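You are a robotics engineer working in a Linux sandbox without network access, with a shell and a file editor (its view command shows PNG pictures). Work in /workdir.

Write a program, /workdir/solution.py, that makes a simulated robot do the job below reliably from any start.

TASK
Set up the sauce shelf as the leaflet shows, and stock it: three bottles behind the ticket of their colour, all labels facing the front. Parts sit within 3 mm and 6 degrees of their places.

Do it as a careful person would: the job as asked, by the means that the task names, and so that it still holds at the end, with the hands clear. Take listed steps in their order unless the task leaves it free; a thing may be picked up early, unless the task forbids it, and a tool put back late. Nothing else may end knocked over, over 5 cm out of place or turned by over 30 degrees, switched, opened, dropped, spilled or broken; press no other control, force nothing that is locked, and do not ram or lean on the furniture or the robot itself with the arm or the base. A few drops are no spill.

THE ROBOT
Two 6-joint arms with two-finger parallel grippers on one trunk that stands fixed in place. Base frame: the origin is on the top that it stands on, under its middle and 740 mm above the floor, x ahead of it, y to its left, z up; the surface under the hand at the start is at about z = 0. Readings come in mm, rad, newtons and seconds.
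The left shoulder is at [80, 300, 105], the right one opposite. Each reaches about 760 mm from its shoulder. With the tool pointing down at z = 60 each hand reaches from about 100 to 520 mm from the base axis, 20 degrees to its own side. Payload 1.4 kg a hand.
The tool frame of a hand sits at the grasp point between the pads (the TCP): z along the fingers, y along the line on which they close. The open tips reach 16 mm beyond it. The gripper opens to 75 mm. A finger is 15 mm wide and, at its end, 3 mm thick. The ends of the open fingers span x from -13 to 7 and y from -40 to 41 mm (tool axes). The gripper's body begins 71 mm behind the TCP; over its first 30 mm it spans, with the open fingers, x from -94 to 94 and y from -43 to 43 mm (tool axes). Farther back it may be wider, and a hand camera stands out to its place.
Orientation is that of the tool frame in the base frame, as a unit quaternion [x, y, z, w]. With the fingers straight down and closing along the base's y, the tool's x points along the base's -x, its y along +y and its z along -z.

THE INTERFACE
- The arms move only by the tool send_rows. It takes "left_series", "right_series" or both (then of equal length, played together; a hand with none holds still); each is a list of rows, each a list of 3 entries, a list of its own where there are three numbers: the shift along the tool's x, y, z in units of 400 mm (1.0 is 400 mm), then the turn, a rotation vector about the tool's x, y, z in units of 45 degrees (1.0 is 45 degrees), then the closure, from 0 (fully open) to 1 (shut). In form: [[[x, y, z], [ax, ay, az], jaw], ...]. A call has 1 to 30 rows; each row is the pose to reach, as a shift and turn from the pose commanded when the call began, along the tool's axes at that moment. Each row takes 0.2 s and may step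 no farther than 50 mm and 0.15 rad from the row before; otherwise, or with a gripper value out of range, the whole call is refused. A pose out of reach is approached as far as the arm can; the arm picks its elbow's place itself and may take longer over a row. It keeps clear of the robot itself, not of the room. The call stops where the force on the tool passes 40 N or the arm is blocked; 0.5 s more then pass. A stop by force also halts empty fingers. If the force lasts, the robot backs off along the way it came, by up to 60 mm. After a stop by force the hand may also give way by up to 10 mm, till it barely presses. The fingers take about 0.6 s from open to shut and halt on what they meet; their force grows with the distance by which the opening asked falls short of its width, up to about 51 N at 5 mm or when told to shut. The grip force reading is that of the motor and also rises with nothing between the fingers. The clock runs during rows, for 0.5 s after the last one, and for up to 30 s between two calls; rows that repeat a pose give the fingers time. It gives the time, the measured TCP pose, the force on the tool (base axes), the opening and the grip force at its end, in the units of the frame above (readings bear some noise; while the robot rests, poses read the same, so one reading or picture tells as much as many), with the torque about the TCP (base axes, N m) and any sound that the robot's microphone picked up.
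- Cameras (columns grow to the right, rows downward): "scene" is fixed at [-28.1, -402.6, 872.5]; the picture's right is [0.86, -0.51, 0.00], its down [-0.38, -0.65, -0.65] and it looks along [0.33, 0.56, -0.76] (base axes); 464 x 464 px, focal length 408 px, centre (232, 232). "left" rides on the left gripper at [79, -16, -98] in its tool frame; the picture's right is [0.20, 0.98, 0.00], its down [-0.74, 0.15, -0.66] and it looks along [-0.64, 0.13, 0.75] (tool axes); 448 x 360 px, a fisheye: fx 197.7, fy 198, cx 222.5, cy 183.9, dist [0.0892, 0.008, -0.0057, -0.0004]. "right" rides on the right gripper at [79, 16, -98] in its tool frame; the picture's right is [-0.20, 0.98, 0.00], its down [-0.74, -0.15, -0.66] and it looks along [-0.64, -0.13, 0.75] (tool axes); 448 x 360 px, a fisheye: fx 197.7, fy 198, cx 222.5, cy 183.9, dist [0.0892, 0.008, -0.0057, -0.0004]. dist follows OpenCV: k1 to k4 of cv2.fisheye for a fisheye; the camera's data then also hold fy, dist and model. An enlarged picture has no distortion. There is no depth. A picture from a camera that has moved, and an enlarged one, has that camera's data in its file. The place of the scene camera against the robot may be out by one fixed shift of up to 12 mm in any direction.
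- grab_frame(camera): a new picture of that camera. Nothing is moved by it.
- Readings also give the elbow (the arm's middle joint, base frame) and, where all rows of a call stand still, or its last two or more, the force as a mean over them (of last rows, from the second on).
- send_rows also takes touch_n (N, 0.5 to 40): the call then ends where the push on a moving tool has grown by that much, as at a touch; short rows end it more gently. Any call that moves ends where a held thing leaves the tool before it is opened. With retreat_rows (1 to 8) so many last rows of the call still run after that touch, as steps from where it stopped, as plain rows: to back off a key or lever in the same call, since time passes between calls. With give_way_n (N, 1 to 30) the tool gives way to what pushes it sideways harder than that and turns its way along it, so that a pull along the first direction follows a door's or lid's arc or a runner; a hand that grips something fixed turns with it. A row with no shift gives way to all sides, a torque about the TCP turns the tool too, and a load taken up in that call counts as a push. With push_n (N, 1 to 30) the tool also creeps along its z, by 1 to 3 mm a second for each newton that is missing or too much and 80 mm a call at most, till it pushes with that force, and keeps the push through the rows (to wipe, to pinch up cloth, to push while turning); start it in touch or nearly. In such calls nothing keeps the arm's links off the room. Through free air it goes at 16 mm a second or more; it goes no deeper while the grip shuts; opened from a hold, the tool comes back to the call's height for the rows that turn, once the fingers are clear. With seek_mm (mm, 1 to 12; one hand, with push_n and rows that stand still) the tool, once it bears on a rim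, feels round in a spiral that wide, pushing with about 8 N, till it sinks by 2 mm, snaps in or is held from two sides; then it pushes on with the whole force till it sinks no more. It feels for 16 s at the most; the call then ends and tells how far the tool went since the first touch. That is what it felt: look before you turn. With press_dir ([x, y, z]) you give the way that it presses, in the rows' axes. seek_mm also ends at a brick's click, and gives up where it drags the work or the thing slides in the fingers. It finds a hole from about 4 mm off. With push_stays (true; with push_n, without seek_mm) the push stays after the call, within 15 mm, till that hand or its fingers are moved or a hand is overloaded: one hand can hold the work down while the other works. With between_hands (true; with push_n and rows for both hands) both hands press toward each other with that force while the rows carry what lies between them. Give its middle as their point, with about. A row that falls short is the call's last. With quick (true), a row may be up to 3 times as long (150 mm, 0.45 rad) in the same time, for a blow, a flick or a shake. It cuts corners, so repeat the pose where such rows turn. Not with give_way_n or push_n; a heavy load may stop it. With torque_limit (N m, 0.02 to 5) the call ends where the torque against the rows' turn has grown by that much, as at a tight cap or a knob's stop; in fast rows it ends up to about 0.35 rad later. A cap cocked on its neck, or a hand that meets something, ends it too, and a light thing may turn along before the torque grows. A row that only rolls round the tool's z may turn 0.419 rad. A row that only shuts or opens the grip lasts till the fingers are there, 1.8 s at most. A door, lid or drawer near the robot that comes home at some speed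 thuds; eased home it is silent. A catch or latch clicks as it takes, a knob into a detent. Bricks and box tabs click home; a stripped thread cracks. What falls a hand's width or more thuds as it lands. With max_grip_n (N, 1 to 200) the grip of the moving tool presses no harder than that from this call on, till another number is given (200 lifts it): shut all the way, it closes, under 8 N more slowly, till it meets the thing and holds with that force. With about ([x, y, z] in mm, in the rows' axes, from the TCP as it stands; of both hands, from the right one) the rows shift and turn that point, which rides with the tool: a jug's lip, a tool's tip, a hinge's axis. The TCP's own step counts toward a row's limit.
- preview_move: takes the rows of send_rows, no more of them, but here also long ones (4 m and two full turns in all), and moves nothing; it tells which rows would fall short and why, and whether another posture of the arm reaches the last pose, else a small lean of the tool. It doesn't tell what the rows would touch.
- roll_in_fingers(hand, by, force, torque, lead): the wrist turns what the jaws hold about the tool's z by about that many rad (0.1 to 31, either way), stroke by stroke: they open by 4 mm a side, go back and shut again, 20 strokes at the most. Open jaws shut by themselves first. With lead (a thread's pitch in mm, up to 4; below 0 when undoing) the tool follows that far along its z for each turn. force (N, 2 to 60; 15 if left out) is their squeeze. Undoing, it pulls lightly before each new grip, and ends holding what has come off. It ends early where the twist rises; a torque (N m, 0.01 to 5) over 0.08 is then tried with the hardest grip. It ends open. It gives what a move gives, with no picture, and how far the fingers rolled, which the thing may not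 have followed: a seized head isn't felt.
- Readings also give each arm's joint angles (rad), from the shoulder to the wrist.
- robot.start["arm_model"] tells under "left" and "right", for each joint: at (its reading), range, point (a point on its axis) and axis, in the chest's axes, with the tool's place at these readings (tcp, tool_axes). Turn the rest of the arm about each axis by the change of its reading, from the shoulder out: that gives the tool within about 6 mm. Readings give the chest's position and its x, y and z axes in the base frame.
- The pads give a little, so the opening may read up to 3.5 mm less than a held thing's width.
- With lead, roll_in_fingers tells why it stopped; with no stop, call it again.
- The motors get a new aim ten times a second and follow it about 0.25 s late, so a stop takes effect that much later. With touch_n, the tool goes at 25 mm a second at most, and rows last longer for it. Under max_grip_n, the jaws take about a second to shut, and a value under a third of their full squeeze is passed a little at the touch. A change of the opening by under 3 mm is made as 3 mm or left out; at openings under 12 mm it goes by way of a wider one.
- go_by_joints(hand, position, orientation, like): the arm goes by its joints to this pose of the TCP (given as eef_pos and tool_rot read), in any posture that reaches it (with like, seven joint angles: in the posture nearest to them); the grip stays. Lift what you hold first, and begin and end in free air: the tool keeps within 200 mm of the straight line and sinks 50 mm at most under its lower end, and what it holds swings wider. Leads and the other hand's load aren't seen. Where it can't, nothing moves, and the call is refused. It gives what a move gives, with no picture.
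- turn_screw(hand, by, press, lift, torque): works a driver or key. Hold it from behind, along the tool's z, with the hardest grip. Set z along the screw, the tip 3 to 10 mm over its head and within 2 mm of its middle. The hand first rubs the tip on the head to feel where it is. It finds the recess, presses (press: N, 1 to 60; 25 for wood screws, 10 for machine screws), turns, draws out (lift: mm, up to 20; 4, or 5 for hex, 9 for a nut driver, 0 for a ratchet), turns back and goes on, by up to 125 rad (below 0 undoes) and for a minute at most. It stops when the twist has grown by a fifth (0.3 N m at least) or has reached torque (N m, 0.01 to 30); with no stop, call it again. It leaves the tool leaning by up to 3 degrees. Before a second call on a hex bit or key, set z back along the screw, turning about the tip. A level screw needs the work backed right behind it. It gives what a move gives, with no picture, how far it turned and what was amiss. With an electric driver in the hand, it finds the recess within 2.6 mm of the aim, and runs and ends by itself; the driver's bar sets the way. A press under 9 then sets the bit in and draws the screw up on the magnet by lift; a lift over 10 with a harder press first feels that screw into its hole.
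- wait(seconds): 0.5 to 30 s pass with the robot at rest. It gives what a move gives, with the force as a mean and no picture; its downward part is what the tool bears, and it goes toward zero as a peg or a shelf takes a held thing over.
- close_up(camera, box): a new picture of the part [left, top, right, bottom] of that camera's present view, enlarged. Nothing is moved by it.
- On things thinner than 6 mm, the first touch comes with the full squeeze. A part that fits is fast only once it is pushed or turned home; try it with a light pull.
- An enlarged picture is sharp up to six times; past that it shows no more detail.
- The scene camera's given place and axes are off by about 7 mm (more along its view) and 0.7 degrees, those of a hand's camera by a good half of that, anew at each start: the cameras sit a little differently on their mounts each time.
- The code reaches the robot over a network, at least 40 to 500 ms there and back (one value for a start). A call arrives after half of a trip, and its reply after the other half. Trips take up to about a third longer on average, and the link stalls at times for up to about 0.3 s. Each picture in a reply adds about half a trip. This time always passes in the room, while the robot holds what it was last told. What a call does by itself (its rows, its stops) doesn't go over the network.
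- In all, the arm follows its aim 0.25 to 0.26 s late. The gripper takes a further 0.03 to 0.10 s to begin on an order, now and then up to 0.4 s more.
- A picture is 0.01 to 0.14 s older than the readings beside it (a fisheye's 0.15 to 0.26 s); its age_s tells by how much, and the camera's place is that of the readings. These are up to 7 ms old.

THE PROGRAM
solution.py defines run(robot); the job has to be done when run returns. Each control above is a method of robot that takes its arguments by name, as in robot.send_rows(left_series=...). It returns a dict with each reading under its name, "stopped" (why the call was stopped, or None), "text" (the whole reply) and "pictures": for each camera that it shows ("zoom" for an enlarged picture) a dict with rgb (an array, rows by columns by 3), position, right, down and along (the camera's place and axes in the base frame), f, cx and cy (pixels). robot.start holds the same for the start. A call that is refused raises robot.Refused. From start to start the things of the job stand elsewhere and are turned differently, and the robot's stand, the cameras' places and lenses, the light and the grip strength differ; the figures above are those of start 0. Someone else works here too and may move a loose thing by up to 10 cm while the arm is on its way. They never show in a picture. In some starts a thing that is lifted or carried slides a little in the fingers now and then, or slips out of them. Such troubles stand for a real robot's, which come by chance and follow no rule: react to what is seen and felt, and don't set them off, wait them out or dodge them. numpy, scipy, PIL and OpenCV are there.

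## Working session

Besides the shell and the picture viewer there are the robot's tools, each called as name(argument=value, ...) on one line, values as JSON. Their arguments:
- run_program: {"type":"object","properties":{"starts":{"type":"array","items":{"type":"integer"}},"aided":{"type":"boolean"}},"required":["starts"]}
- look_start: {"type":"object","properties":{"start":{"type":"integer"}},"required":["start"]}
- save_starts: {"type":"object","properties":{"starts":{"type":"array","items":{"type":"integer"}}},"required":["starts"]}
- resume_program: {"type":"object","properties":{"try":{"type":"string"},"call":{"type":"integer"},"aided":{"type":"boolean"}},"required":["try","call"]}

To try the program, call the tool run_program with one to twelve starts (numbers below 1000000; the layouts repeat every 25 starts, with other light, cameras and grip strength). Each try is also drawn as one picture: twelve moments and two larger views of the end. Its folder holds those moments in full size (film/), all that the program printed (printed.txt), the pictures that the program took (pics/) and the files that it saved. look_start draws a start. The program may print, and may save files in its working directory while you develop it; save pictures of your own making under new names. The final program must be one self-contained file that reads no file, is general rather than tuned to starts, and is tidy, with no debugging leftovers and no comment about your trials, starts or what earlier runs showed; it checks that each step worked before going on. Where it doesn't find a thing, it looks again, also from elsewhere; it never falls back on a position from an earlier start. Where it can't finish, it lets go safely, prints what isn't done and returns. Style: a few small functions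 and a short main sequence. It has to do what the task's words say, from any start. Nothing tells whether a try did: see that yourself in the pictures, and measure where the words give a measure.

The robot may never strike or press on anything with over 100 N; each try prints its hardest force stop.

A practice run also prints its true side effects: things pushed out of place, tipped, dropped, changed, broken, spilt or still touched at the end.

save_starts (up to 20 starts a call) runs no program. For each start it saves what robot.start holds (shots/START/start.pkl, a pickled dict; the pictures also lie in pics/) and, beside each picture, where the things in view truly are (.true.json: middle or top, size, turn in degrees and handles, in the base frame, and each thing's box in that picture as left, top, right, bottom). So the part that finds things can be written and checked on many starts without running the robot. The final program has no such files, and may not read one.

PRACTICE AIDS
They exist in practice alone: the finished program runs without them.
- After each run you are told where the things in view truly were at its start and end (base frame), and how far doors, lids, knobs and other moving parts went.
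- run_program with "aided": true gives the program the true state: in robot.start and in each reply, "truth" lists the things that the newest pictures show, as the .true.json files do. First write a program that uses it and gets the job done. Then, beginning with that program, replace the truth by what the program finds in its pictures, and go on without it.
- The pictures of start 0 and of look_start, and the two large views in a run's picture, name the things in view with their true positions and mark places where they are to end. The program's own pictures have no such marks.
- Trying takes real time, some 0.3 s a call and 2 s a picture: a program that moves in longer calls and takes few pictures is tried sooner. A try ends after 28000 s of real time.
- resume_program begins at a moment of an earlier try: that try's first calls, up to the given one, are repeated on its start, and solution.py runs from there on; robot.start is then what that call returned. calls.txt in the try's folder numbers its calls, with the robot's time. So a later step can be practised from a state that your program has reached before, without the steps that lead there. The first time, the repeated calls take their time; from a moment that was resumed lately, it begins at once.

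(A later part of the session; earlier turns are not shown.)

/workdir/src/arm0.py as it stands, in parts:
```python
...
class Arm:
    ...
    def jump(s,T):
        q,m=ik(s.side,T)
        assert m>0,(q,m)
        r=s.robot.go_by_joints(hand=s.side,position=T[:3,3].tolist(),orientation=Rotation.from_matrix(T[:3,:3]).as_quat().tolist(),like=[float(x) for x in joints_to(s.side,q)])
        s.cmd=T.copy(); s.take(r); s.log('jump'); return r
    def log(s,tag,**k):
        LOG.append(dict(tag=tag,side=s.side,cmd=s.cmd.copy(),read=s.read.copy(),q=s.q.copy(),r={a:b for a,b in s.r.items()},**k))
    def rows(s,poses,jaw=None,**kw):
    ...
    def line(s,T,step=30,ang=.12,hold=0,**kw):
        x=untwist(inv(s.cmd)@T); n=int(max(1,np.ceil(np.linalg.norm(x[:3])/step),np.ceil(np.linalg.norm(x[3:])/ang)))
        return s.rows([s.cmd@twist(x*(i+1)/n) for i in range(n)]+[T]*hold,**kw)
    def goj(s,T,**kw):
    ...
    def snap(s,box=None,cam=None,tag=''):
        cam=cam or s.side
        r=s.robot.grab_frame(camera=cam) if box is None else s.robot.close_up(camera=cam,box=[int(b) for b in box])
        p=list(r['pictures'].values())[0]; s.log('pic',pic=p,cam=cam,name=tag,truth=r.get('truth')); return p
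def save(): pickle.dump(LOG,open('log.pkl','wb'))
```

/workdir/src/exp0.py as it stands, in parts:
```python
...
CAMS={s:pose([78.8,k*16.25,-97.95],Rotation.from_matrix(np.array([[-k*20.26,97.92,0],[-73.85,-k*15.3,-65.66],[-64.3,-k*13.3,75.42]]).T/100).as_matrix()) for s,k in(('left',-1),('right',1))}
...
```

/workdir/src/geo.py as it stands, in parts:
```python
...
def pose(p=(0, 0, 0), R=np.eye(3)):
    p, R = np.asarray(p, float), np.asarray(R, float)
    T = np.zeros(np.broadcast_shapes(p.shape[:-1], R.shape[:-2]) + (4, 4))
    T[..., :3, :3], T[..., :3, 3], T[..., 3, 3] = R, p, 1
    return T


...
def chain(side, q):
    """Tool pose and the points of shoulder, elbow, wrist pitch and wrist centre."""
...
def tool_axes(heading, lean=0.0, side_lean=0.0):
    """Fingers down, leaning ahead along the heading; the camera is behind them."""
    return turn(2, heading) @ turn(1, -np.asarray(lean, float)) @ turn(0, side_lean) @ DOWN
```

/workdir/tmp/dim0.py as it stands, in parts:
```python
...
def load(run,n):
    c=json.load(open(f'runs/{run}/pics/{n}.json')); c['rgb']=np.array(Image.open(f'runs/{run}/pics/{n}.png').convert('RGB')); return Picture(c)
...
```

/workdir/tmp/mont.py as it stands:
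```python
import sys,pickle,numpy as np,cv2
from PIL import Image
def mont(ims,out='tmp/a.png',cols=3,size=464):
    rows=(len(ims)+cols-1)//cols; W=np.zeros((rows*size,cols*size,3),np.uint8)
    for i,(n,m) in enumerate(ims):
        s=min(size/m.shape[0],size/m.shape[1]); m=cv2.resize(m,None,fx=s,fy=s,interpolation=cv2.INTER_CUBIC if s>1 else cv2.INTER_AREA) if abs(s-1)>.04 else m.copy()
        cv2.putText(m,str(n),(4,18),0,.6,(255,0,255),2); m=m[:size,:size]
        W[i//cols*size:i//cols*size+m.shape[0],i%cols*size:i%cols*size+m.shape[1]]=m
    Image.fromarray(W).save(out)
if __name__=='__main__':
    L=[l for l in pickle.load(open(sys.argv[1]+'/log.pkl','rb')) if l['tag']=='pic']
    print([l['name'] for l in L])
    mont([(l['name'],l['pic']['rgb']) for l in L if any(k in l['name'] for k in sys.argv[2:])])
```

View /workdir/tmp/a.png

```bash
cd /workdir && python3 -c "
import sys; sys.path.insert(0,'tmp')
from mont import *
ims=[(i,np.array(Image.open(f'runs/004_start10/pics/00{i}_zoom.png').convert('RGB'))) for i in range(1,10)]
mont(ims,'tmp/b.png')
"; cat runs/007_start0/calls.txt | head -20; cat runs/007_start0/printed.txt | head -30
```

```text
1 1.2 s go_by_joints
2 3.8 s send_rows
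3 4.9 s send_rows
4 5.2 s close_up
5 5.7 s grab_frame
6 7.5 s send_rows
7 7.8 s close_up
8 8.3 s grab_frame
9 12.5 s send_rows
10 14.0 s send_rows
11 14.4 s close_up
12 14.9 s grab_frame
13 16.4 s send_rows
14 16.8 s close_up
15 17.2 s grab_frame
16 21.7 s send_rows
17 23.4 s send_rows
18 24.4 s send_rows
19 25.4 s send_rows
20 25.8 s grab_frame
facing -0.9886332066458641 [-0.04  0.03  1.27  1.24 -0.71 -0.01]
facing -0.9563344959352009 [-0.42 -0.59  2.12  0.31 -0.07 -0.8 ]
facing -0.9886332066458641 [-0.04  0.03  1.27  1.24 -0.71 -0.01]
servo [-2. 14. -9. 11.  6.  3.] [-2.  4.  2. -1.  3.  1.]
servo [-2.  4.  2. -1.  3.  1.] [-2.  2.  2. -3. -1. -4.]
servo [ -2.  12.   6. -11.   1.  -2.] [-2.  3.  1. -4.  1.  1.]
div 2.1 [-0.9 -0.5  2.5]
2.1 [-1.3  0.2 -2.2]
2.1 [-6.4 -0.6 -5.6]
servo [ -7.  14. -21.  19.   8.   5.] [  0.   5. -12.  10.  -3.   1.]
servo [  0.   5. -12.  10.  -3.   1.] [ 0.  2. -5.  1.  3. -2.]
back [ 3.5  0.5 10.5] [-1.14657541 -0.04309459 12.42289693]
servo [ -8.  15. -13.  11.   9.   9.] [ 1.  1.  1.  3. -0. -1.]
servo [ 1.  1.  1.  3. -0. -1.] [ 1.  1.  1.  3. -0. -1.]
servo [ -1.  10.   3. -10.   4.   1.] [ -5.   4. -11.   6.   2.   1.]
fence 2.7 [-0.8 -1.1  0.5]
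2.7 [ 2.4  0.7 -1.4]
2.7 [4.9 0.7 2.6]
servo [ -6.  14. -18.  11.  13.   6.] [ 1.  7. -8.  3.  2. -1.]
servo [ 1.  7. -8.  3.  2. -1.] [ 2.  5. -6.  1.  2. -1.]
back [1.6 0.9 4.8] [-1.69616068 -0.31511633 10.21128825]
servo [ -5.  59.  20.  -4. -12.   8.] [ -2.  55.  23. -10. -17.   3.]
servo [ -2.  55.  23. -10. -17.   3.] [ -2.  55.  21.  -8. -19.   3.]
servo [  7.   3.  21. -38. -28.  -2.] [  2.  -2.   7. -13. -10.  -2.]
head 11.2 [2.7 0.3 3.6]
11.2 [ 4.6  2.2 -2.1]
11.2 [-0.7  1.5 -2.6]
servo [-12.  39.  12.  -2. -17.   8.] [ -9.  37.  10.  -2. -24.   0.]
servo [ -9.  37.  10.  -2. -24.   0.] [ -9.  37.  12.  -2. -24.   0.]
back [-1.7 -1.4 21.9] [-2.13117839 20.37520376 57.42657713]
```

View /workdir/tmp/b.png

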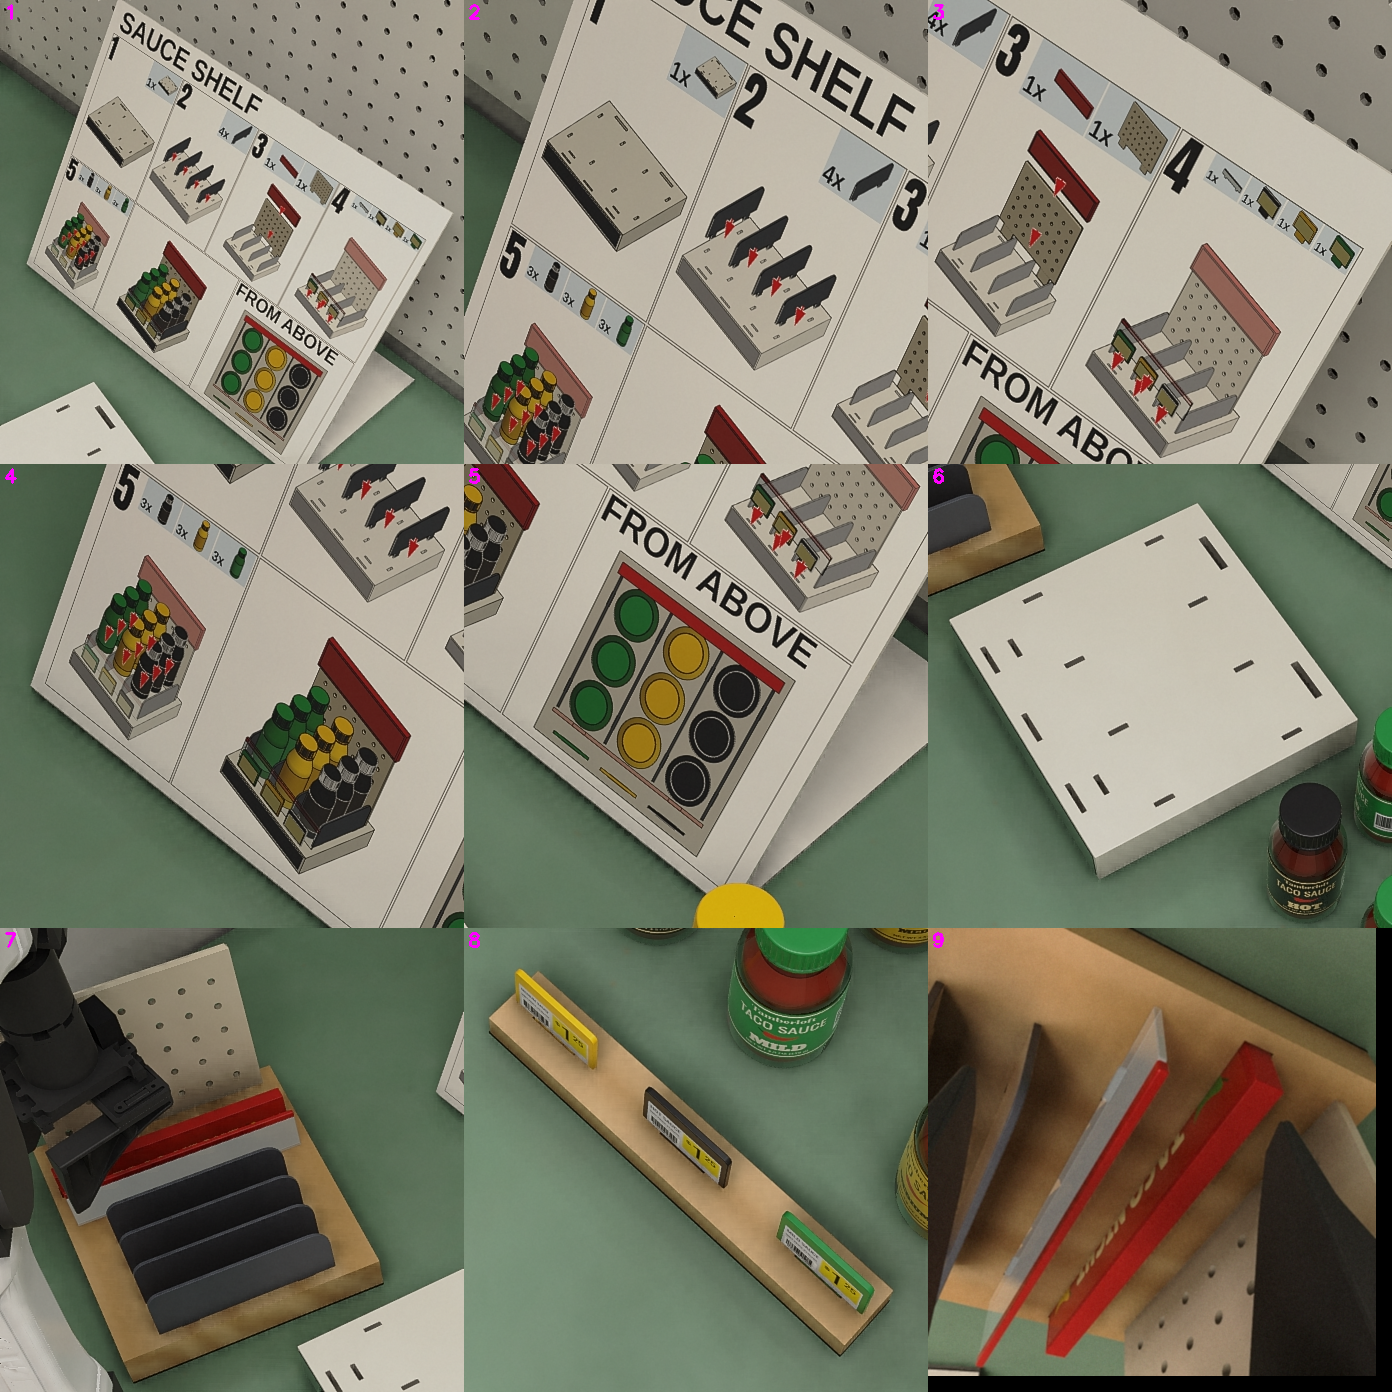

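```bash
cd /workdir && python3 tmp/mont.py runs/007_start0 div_over div_at div_held div_up fence_up head_up div_show >/dev/null
```

```text
(no output)
```

View /workdir/tmp/a.png

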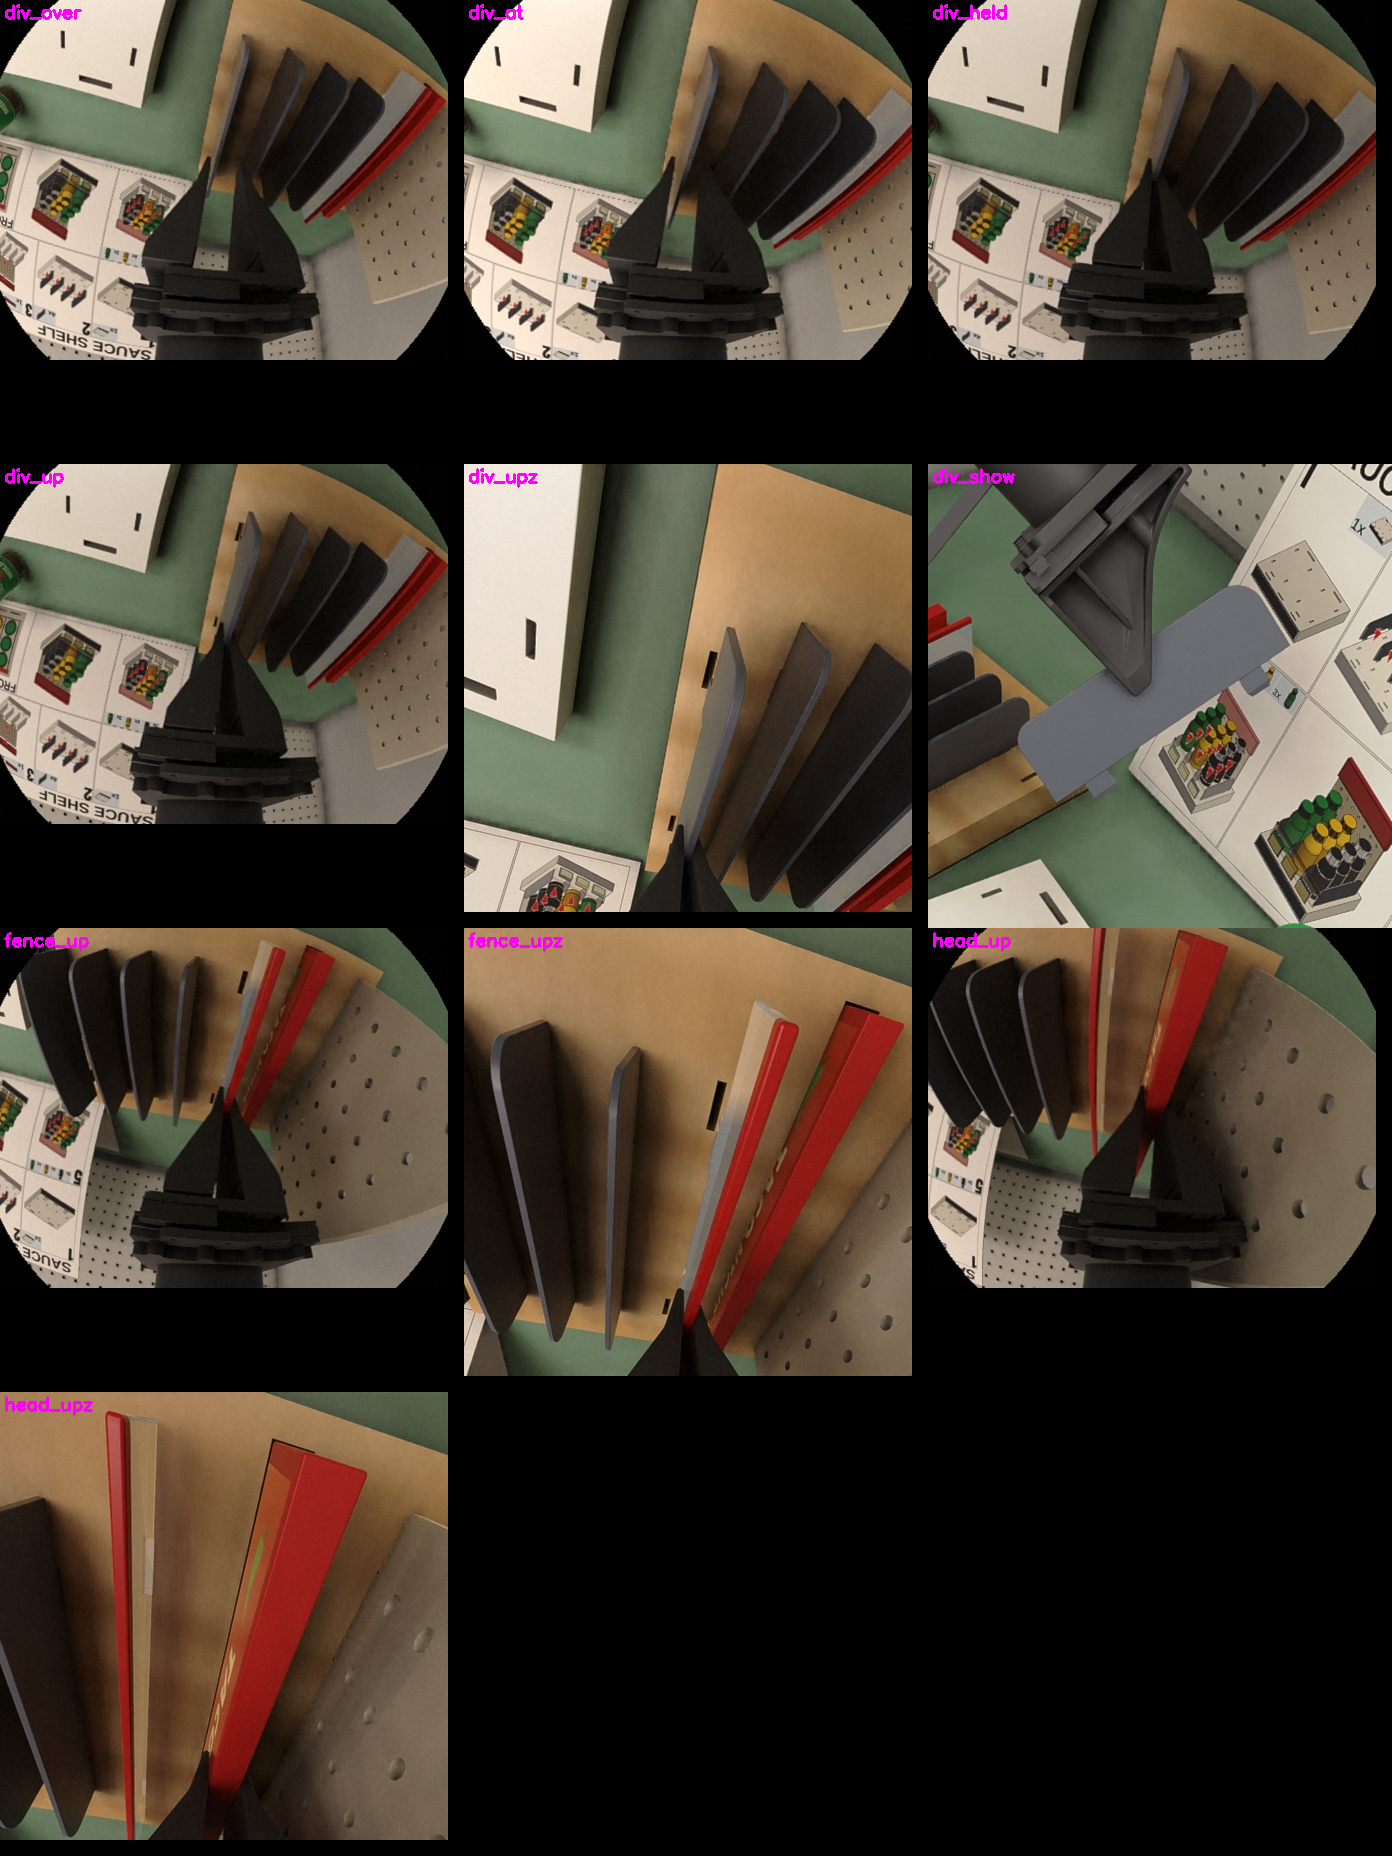

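```bash
cd /workdir && cat > tmp/s1.py <<'E'
import sys,pickle,json; sys.path.insert(0,'src')
from geo import *
np.set_printoptions(precision=2,suppress=True,linewidth=200)
for i in range(25):
    s=pickle.load(open(f'shots/{i}/start.pkl','rb'))
    T={}
    for c in('scene','left','right'):
        for t in json.load(open(f'shots/{i}/pics/000_{c}.true.json'))['things']: T[(t['name'],tuple(t['centre']))]=t
    g=lambda n:[(t['centre'][0],t['centre'][1],t['yaw']) for t in T.values() if t['name']==n]
    print(i,np.int32(s['left_eef_pos']),np.int32(s['right_eef_pos']),'deck',np.int32(g('shelf deck')[0]),'board',np.int32(g('back board')),'tick',np.int32(np.mean(g('price ticket'),0)),'cam',np.int32(s['pictures']['scene']['position']))
print(s.keys()); print(s['arm_model']['left'])
E
python3 tmp/s1.py | cut -c1-900
```

```text
0 [397 294 116] [ 398 -295  121] deck [288 204 -94] board [[358 601   7]] tick [147 -48 -60] cam [ -28 -402  872]
1 [396 294 115] [ 399 -294  120] deck [286 188 -80] board [[342 611  -7]] tick [ 192  -86 -111] cam [   5  307 1067]
2 [396 294 115] [ 397 -294  121] deck [375 187 -88] board [[226 593  21]] tick [232 -75 -90] cam [-213 -281  811]
3 [399 294 107] [ 397 -294  120] deck [ 377  269 -175] board [[176 670  29]] tick [222 -14 -92] cam [  62  208 1137]
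4 [399 294 114] [ 398 -294  120] deck [355 199 -80] board [[325 593   6]] tick [130  29 -96] cam [-385 -769  803]
5 [396 294 123] [ 396 -295  128] deck [383 190  75] board [[207 593   6]] tick [ 141   33 -109] cam [-248  264 1381]
6 [399 294 116] [ 396 -295  122] deck [ 309  206 -173] board [[369 577  -1]] tick [163 -74 -82] cam [ -25  382 1029]
7 [399 294 116] [ 398 -294  120] deck [358 380 -90] board [[211 754   5]] tick [116 103 -98] cam [-757 -756 1267]
8 [399 294 110] [ 398 -295  121] deck [ 359  197 -100] board [[316 615  -4]] tick [ 186  -34 -103] cam [-316 -384  675]
9 [392 295 112] [ 380 -405  122] deck [295  98 -93] board [[331 496 -14]] tick [111 -99 -89] cam [-469 -632 1029]
10 [195 526 115] [ 398 -294  121] deck [ 332  192 -102] board [[316 602 -16]] tick [224 -93 -87] cam [ -20 -276  939]
11 [397 295 117] [ 396 -294  122] deck [256  90 -89] board [[232 519   9]] tick [114 -74 -91] cam [-375 -735 1539]
12 [190 622 121] [ 398 -295  121] deck [358 175 -86] board [[376 598 -19]] tick [ 146   18 -127] cam [ -56 -371  913]
13 [396 294 130] [ 398 -295  125] deck [343 199 -82] board [[286 603   9]] tick [176 -14 -96] cam [-112 -318  898]
14 [396 294 118] [ 395 -295  123] deck [374 282  -3] board [[319 681  16]] tick [ 120  139 -103] cam [-177   65 1452]
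15 [398 294 114] [ 399 -294  119] deck [346 179  93] board [[311 588 -16]] tick [ 191 -101  -91] cam [-95  26 605]
16 [397 294 116] [ 397 -295  122] deck [247 144 -95] board [[309 522   2]] tick [170 -96 -94] cam [-219 -721 1024]
17 [398 294 115] [ 399 -295  120] deck [324 193  20] board [[379 599   8]] tick [181 -75 -95] cam [ 131 -358  936]
18 [188 624 119] [ 397 -294  121] deck [377 194 -84] board [[354 614 -25]] tick [146  14 -87] cam [ -33 -355  922]
19 [399 295 117] [ 399 -293  120] deck [389 190 -90] board [[296 599 -10]] tick [ 193 -100  -87] cam [ -97 -475  759]
20 [193 526 110] [ 307 -295  125] deck [302 196 -83] board [[384 596 -16]] tick [ 179 -105 -105] cam [-176 -275  887]
21 [398 294 116] [ 397 -295  122] deck [322 178 -93] board [[332 595  -7]] tick [121  38 -74] cam [-135 -278  919]
22 [399 294 115] [ 398 -295  120] deck [279 294  97] board [[285 696 -25]] tick [211  -3 -89] cam [ -48  193 1122]
23 [397 294 115] [ 398 -295  121] deck [343 202 -11] board [[334 619 -14]] tick [ 119  -23 -108] cam [-148  434 1393]
24 [398 294 125] [ 396 -295  128] deck [316 196 -81] board [[376 611  -7]] tick [155 -89 -62] cam [-313 -465  654]
dict_keys(['stopped', 'text', 'clock', 'left_eef_pos', 'left_tool_rot', 'left_wrist_force', 'left_ft_torque', 'left_finger_gap', 'left_grasp_force', 'left_joint angles', 'left_elbow', 'right_eef_pos', 'right_tool_rot', 'right_wrist_force', 'right_ft_torque', 'right_finger_gap', 'right_grasp_force', 'right_joint angles', 'right_elbow', 'chest position', 'chest axes', 'pictures', 'arm_model'])
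{'at': [0.00803, 0.44052, 0.0, 1.28421, 1.42279, 1.55963, 0.01309], 'range': [[-2.58309, 3.01942], [-1.53589, 2.05949], [0.0, 0.0], [0.03491, 3.05433], [-1.53589, 1.53589], [0.03491, 3.10669], [-2.05949, 2.05949]], 'point': [[60.0, 300.0, -40.9], [80.0, 299.8, 0.0], [80.0, 299.8, 0.0], [192.6, 298.9, 238.8], [443.9, 296.9, 260.5], [482.9, 296.6, 186.3], [443.2, 296.5, 151.2]], 'axis': [[0.0, 0.0, -1.0], [0.008, 1.0, 0.0], [0.0, 0.0, 0.0], [0.008, 1.0, 0.0], [0.008, 1.0, 0.0], [1.0, -0.008, -0.006], [0.006, 0.0111, 0.9999]], 'slides': [False, False, False, False, False, False, False], 'tcp': [398.4, 294.9, 20.5], 'tool_axes': [[-1.0, -0.005, 0.0061], [-0.0051, 0.9999, -0.0111], [-0.006, -0.0111, -0.9999]]}
```

```bash
cd /workdir && cat > solution.py <<'E'
import sys; sys.path.insert(0,'/workdir/src')
from exp0 import *
def cfg(pan,yaw=0,roll=0,a=-.35,b=1.5,c=1.42): return np.array([pan,a,b,c,yaw,roll])
def look_cfg(side,p,dist,want):
    H,Le,S=np.meshgrid(np.arange(-3.1,3.1,.1),np.arange(-.3,1.4,.1),np.arange(-.9,.91,.15))
    R=tool_axes(H.ravel(),Le.ravel(),S.ravel()); v=R@np.array([-.3,0,.954])
    T=pose(p-v*dist-R@CAMS[side][:3,3],R); q,m=ik(side,T); P=chain(side,q)[1]
    ok=(m>.08)&(T[:,2,3]>190)&(P[:,3,2]>270)&(P[:,2,2]>270)&(T[:,0,3]<370)&(P[:,3,0]<400)&(T[:,0,3]>150)&(T[:,1,3]<400)&((p-v*dist)[:,2]>230)
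    sc=np.where(ok,-v[:,2]-np.abs(q[:,4:]-want).sum(1),-99); k=sc.argmax(); return T[k] if ok[k] else None
def run(robot):
  try:
    A={s:Arm(robot,s) for s in('left','right')}; L,R=A.values()
    d=[t for t in robot.start['truth'] if t['name']=='shelf deck'][0]; c=np.array(d['centre'])+[0,0,18]; L.log('truth',things=robot.start['truth'])
    for a,s in((L,1),(R,-1)):
        a.jump(pose(a.read[:3,3]+[0,0,45],tool_axes(a.q[0],.15)))
        a.line(pose(a.cmd[:3,3]+[0,0,100],tool_axes(a.q[0],.65)))
        a.goj(fk(a.side,cfg(a.q[0]))); a.goj(fk(a.side,cfg(s*1.0)))
    L.snap(cam='scene',tag='scene')
    for a,s in((L,1),(R,-1)):
        for pan in(1.0,.3,-.4,-1.1):
            a.goj(fk(a.side,cfg(s*pan))); a.rows([a.cmd]); a.snap(tag='survey')
        for dist,want in((280,(0,0)),(260,(.5,1.2)),(260,(-.5,1.2)),(260,(-.5,-1.2)),(260,(.5,-1.2)),(340,(0,0))):
            T=look_cfg(a.side,c,dist+(60 if s<0 else 0),np.array(want))
            if T is None: print('none',a.side,want); continue
            a.goj(T); a.rows([a.cmd]); a.snap(tag='cal')
        a.goj(fk(a.side,cfg(a.q[0]))); a.goj(fk(a.side,cfg(-s*.3 if s>0 else -1.0)))
        if s>0: L.snap(cam='scene',tag='scene2'); a.goj(fk(a.side,cfg(1.0)))
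  finally: save()
E
cat > tmp/t1.py <<'E'
import sys,json; sys.path.insert(0,'/workdir')
from solution import *
for i in (0,3,7,11,19):
    d=[t for t in json.load(open(f'shots/{i}/pics/000_scene.true.json'))['things'] if t['name']=='shelf deck'][0]; c=np.array(d['centre'])+[0,0,18]
    for side,s in(('left',1),('right',-1)):
        for dist,want in((280,(0,0)),(260,(.5,1.2)),(260,(-.5,1.2)),(260,(-.5,-1.2)),(260,(.5,-1.2)),(340,(0,0))):
            T=look_cfg(side,c,dist+(60 if s<0 else 0),np.array(want)); print(i,side,None if T is None else (ik(side,T)[0].round(2),T[:3,3].round()))
E
python3 tmp/t1.py | head -40
```

```text
0 left (array([-0.34, -0.37,  1.82,  1.38,  0.01,  0.04]), array([240., 236., 196.]))
0 left None
0 left None
0 left None
0 left None
0 left (array([-0.42, -0.93,  2.01,  1.44,  0.05, -0.14]), array([157., 272., 210.]))
0 right (array([ 1.12,  0.38,  1.  ,  1.26, -0.01, -0.02]), array([244.,  82., 224.]))
0 right (array([0.91, 0.55, 0.84, 1.34, 0.41, 1.23]), array([329.,  90., 206.]))
0 right (array([ 1.48,  0.4 ,  1.17,  1.12, -0.45,  1.19]), array([211., 132., 216.]))
0 right (array([ 1.45,  0.56,  0.86,  1.4 , -0.54, -1.21]), array([165., 144., 193.]))
0 right (array([ 0.79,  0.55,  0.92,  1.37,  0.45, -1.23]), array([292.,  93., 213.]))
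0 right (array([ 1.13,  0.28,  0.95,  1.41, -0.01, -0.02]), array([224.,  43., 265.]))
3 left (array([-0.05,  0.05,  1.45,  1.44,  0.01,  0.05]), array([338., 285., 201.]))
3 left None
3 left None
3 left None
3 left None
3 left (array([-0.08, -0.34,  1.65,  1.43,  0.03,  0.07]), array([267., 285., 236.]))
3 right (array([ 0.97,  0.61,  0.76,  1.16,  0.11, -0.06]), array([326., 125., 206.]))
3 right (array([1.02, 0.55, 0.95, 0.99, 0.14, 1.25]), array([358., 145., 203.]))
3 right (array([ 1.37,  0.58,  1.06,  0.88, -0.49,  1.27]), array([278., 184., 199.]))
3 right (array([ 1.16,  0.67,  0.72,  1.2 , -0.26, -1.2 ]), array([272., 183., 195.]))
3 right (array([ 0.78,  0.74,  0.71,  1.21,  0.42, -1.25]), array([353., 140., 198.]))
3 right (array([ 1.06,  0.48,  0.79,  1.28, -0.03, -0.05]), array([286.,  97., 247.]))
7 left (array([ 0.32,  0.02,  1.49,  1.44, -0.  , -0.02]), array([316., 384., 201.]))
7 left None
7 left None
7 left None
7 left None
7 left (array([ 0.33, -0.37,  1.67,  1.44, -0.01, -0.02]), array([249., 363., 236.]))
7 right (array([ 1.2 ,  0.66,  0.89,  0.8 , -0.04,  1.1 ]), array([317., 225., 198.]))
7 right (array([1.18, 0.76, 0.75, 0.87, 0.03, 1.75]), array([328., 254., 200.]))
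7 right (array([ 1.34,  0.78,  0.78,  0.83, -0.3 ,  1.69]), array([285., 269., 197.]))
7 right (array([ 1.34,  0.78,  0.78,  0.83, -0.3 ,  1.69]), array([285., 269., 197.]))
7 right (array([1.18, 0.76, 0.75, 0.87, 0.03, 1.75]), array([328., 254., 200.]))
7 right (array([ 1.14,  0.62,  0.73,  1.08, -0.01, -0.18]), array([273., 179., 222.]))
11 left (array([-0.76, -0.06,  1.56,  1.44, -0.01, -0.04]), array([241., 129., 201.]))
11 left None
11 left None
11 left None
```

```bash
cd /workdir && python3 - <<'E'
s=open('solution.py').read()
a=s.index('def look_cfg'); b=s.index('def run')
s=s[:a]+'''def look_cfg(side,p,dist,want):
    rng=np.random.default_rng(0); pan=np.arctan2(*(p-BASE[side])[1::-1])
    q=rng.uniform([pan-.9,-.9,.6,.7,-.8,-1.7],[pan+.9,.9,2.3,1.45,.8,1.7],(60000,6)); T,P=chain(side,q); Cm=T@CAMS[side]
    d=p-Cm[:,:3,3]; r=np.linalg.norm(d,axis=1); v=T[:,:3,:3]@np.array([-.3,0,.954]); cs=(v*d).sum(1)/r
    ok=(T[:,2,3]>195)&(P[:,3,2]>270)&(P[:,2,2]>270)&(T[:,0,3]<370)&(P[:,3,0]<400)&(T[:,0,3]>150)&(T[:,1,3]<420)&(Cm[:,2,3]>230)&(Cm[:,0,3]<400)&(Cm[:,0,3]>100)&(cs>.95)
    sc=np.where(ok,-d[:,2]/r-np.abs(q[:,4:]-want).sum(1)+8*cs-np.abs(r-dist)/150,-99); k=sc.argmax(); return T[k] if ok[k] else None
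'''+s[b:]
open('solution.py','w').write(s)
E
python3 tmp/t1.py | head -36
```

```text
0 left (array([-0.38, -0.52,  1.9 ,  1.29,  0.06,  0.12]), array([236., 235., 205.]))
0 left (array([-0.23, -0.73,  2.01,  1.29,  0.13,  1.2 ]), array([232., 241., 216.]))
0 left (array([ 0.04, -0.54,  2.04,  1.37, -0.38,  1.05]), array([223., 209., 196.]))
0 left (array([-0.11, -0.68,  2.08,  1.14, -0.34, -1.19]), array([265., 261., 199.]))
0 left (array([-1.21, -0.31,  1.97,  1.33,  0.55, -0.89]), array([235., 162., 196.]))
0 left (array([-0.24, -0.57,  1.86,  1.35, -0.02, -0.07]), array([229., 259., 222.]))
0 right (array([ 1.3 ,  0.46,  0.93,  1.38, -0.34,  0.03]), array([223.,  81., 214.]))
0 right (array([0.97, 0.43, 0.91, 1.26, 0.45, 1.08]), array([290., 102., 242.]))
0 right (array([ 1.61,  0.69,  0.75,  1.26, -0.62,  1.16]), array([173., 190., 227.]))
0 right (array([ 1.22,  0.41,  0.99,  1.21, -0.21, -1.18]), array([217., 137., 227.]))
0 right (array([ 0.94,  0.26,  1.36,  0.98,  0.3 , -1.02]), array([245.,  97., 209.]))
0 right (array([ 1.17, -0.07,  1.56,  0.98, -0.06,  0.05]), array([208.,  22., 233.]))
3 left (array([ 0.07, -0.01,  1.5 ,  1.41, -0.08, -0.22]), array([331., 315., 204.]))
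3 left (array([-0.22, -0.1 ,  1.62,  1.41,  0.32,  1.35]), array([332., 249., 196.]))
3 left (array([ 0.37, -0.25,  1.84,  1.3 , -0.35,  1.32]), array([324., 299., 205.]))
3 left (array([-0.01, -0.25,  1.77,  1.27, -0.38, -1.27]), array([328., 275., 199.]))
3 left (array([-0.5 , -0.32,  1.92,  1.16,  0.3 , -1.25]), array([325., 257., 198.]))
3 left (array([ 0.07, -0.57,  1.86,  1.35, -0.02, -0.07]), array([234., 311., 222.]))
3 right (array([ 1.11,  0.47,  1.02,  0.95, -0.08, -0.13]), array([291., 144., 208.]))
3 right (array([1.04, 0.49, 1.08, 0.76, 0.13, 1.37]), array([362., 172., 224.]))
3 right (array([ 1.3 ,  0.6 ,  0.99,  0.94, -0.41,  1.32]), array([301., 181., 199.]))
3 right (array([ 1.04,  0.51,  0.94,  1.04, -0.24, -1.26]), array([324., 151., 222.]))
3 right (array([ 0.7 ,  0.5 ,  1.04,  1.04,  0.43, -1.13]), array([363.,  93., 216.]))
3 right (array([0.96, 0.39, 0.99, 1.06, 0.06, 0.03]), array([321.,  91., 240.]))
7 left (array([ 0.43, -0.01,  1.5 ,  1.41, -0.08, -0.22]), array([308., 409., 204.]))
7 left (array([ 0.14, -0.1 ,  1.62,  1.41,  0.32,  1.35]), array([333., 348., 196.]))
7 left (array([ 0.73, -0.25,  1.84,  1.3 , -0.35,  1.32]), array([307., 392., 205.]))
7 left (array([ 0.35, -0.25,  1.77,  1.27, -0.38, -1.27]), array([320., 371., 199.]))
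7 left (array([-0.14, -0.32,  1.92,  1.16,  0.3 , -1.25]), array([323., 353., 198.]))
7 left (array([ 0.43, -0.57,  1.86,  1.35, -0.02, -0.07]), array([219., 372., 222.]))
7 right (array([ 1.2 ,  0.47,  1.02,  0.95, -0.08, -0.13]), array([248., 164., 208.]))
7 right (array([1.14, 0.55, 0.95, 0.75, 0.22, 1.37]), array([306., 229., 248.]))
7 right (array([ 1.4 ,  0.6 ,  0.99,  0.94, -0.41,  1.32]), array([254., 201., 199.]))
7 right (array([ 1.25,  0.63,  0.85,  0.89, -0.37, -1.15]), array([263., 233., 212.]))
7 right (array([ 0.83,  0.79,  0.66,  1.18,  0.47, -1.34]), array([336., 171., 196.]))
7 right (array([ 1.2 ,  0.47,  1.02,  0.95, -0.08, -0.13]), array([248., 164., 208.]))
```

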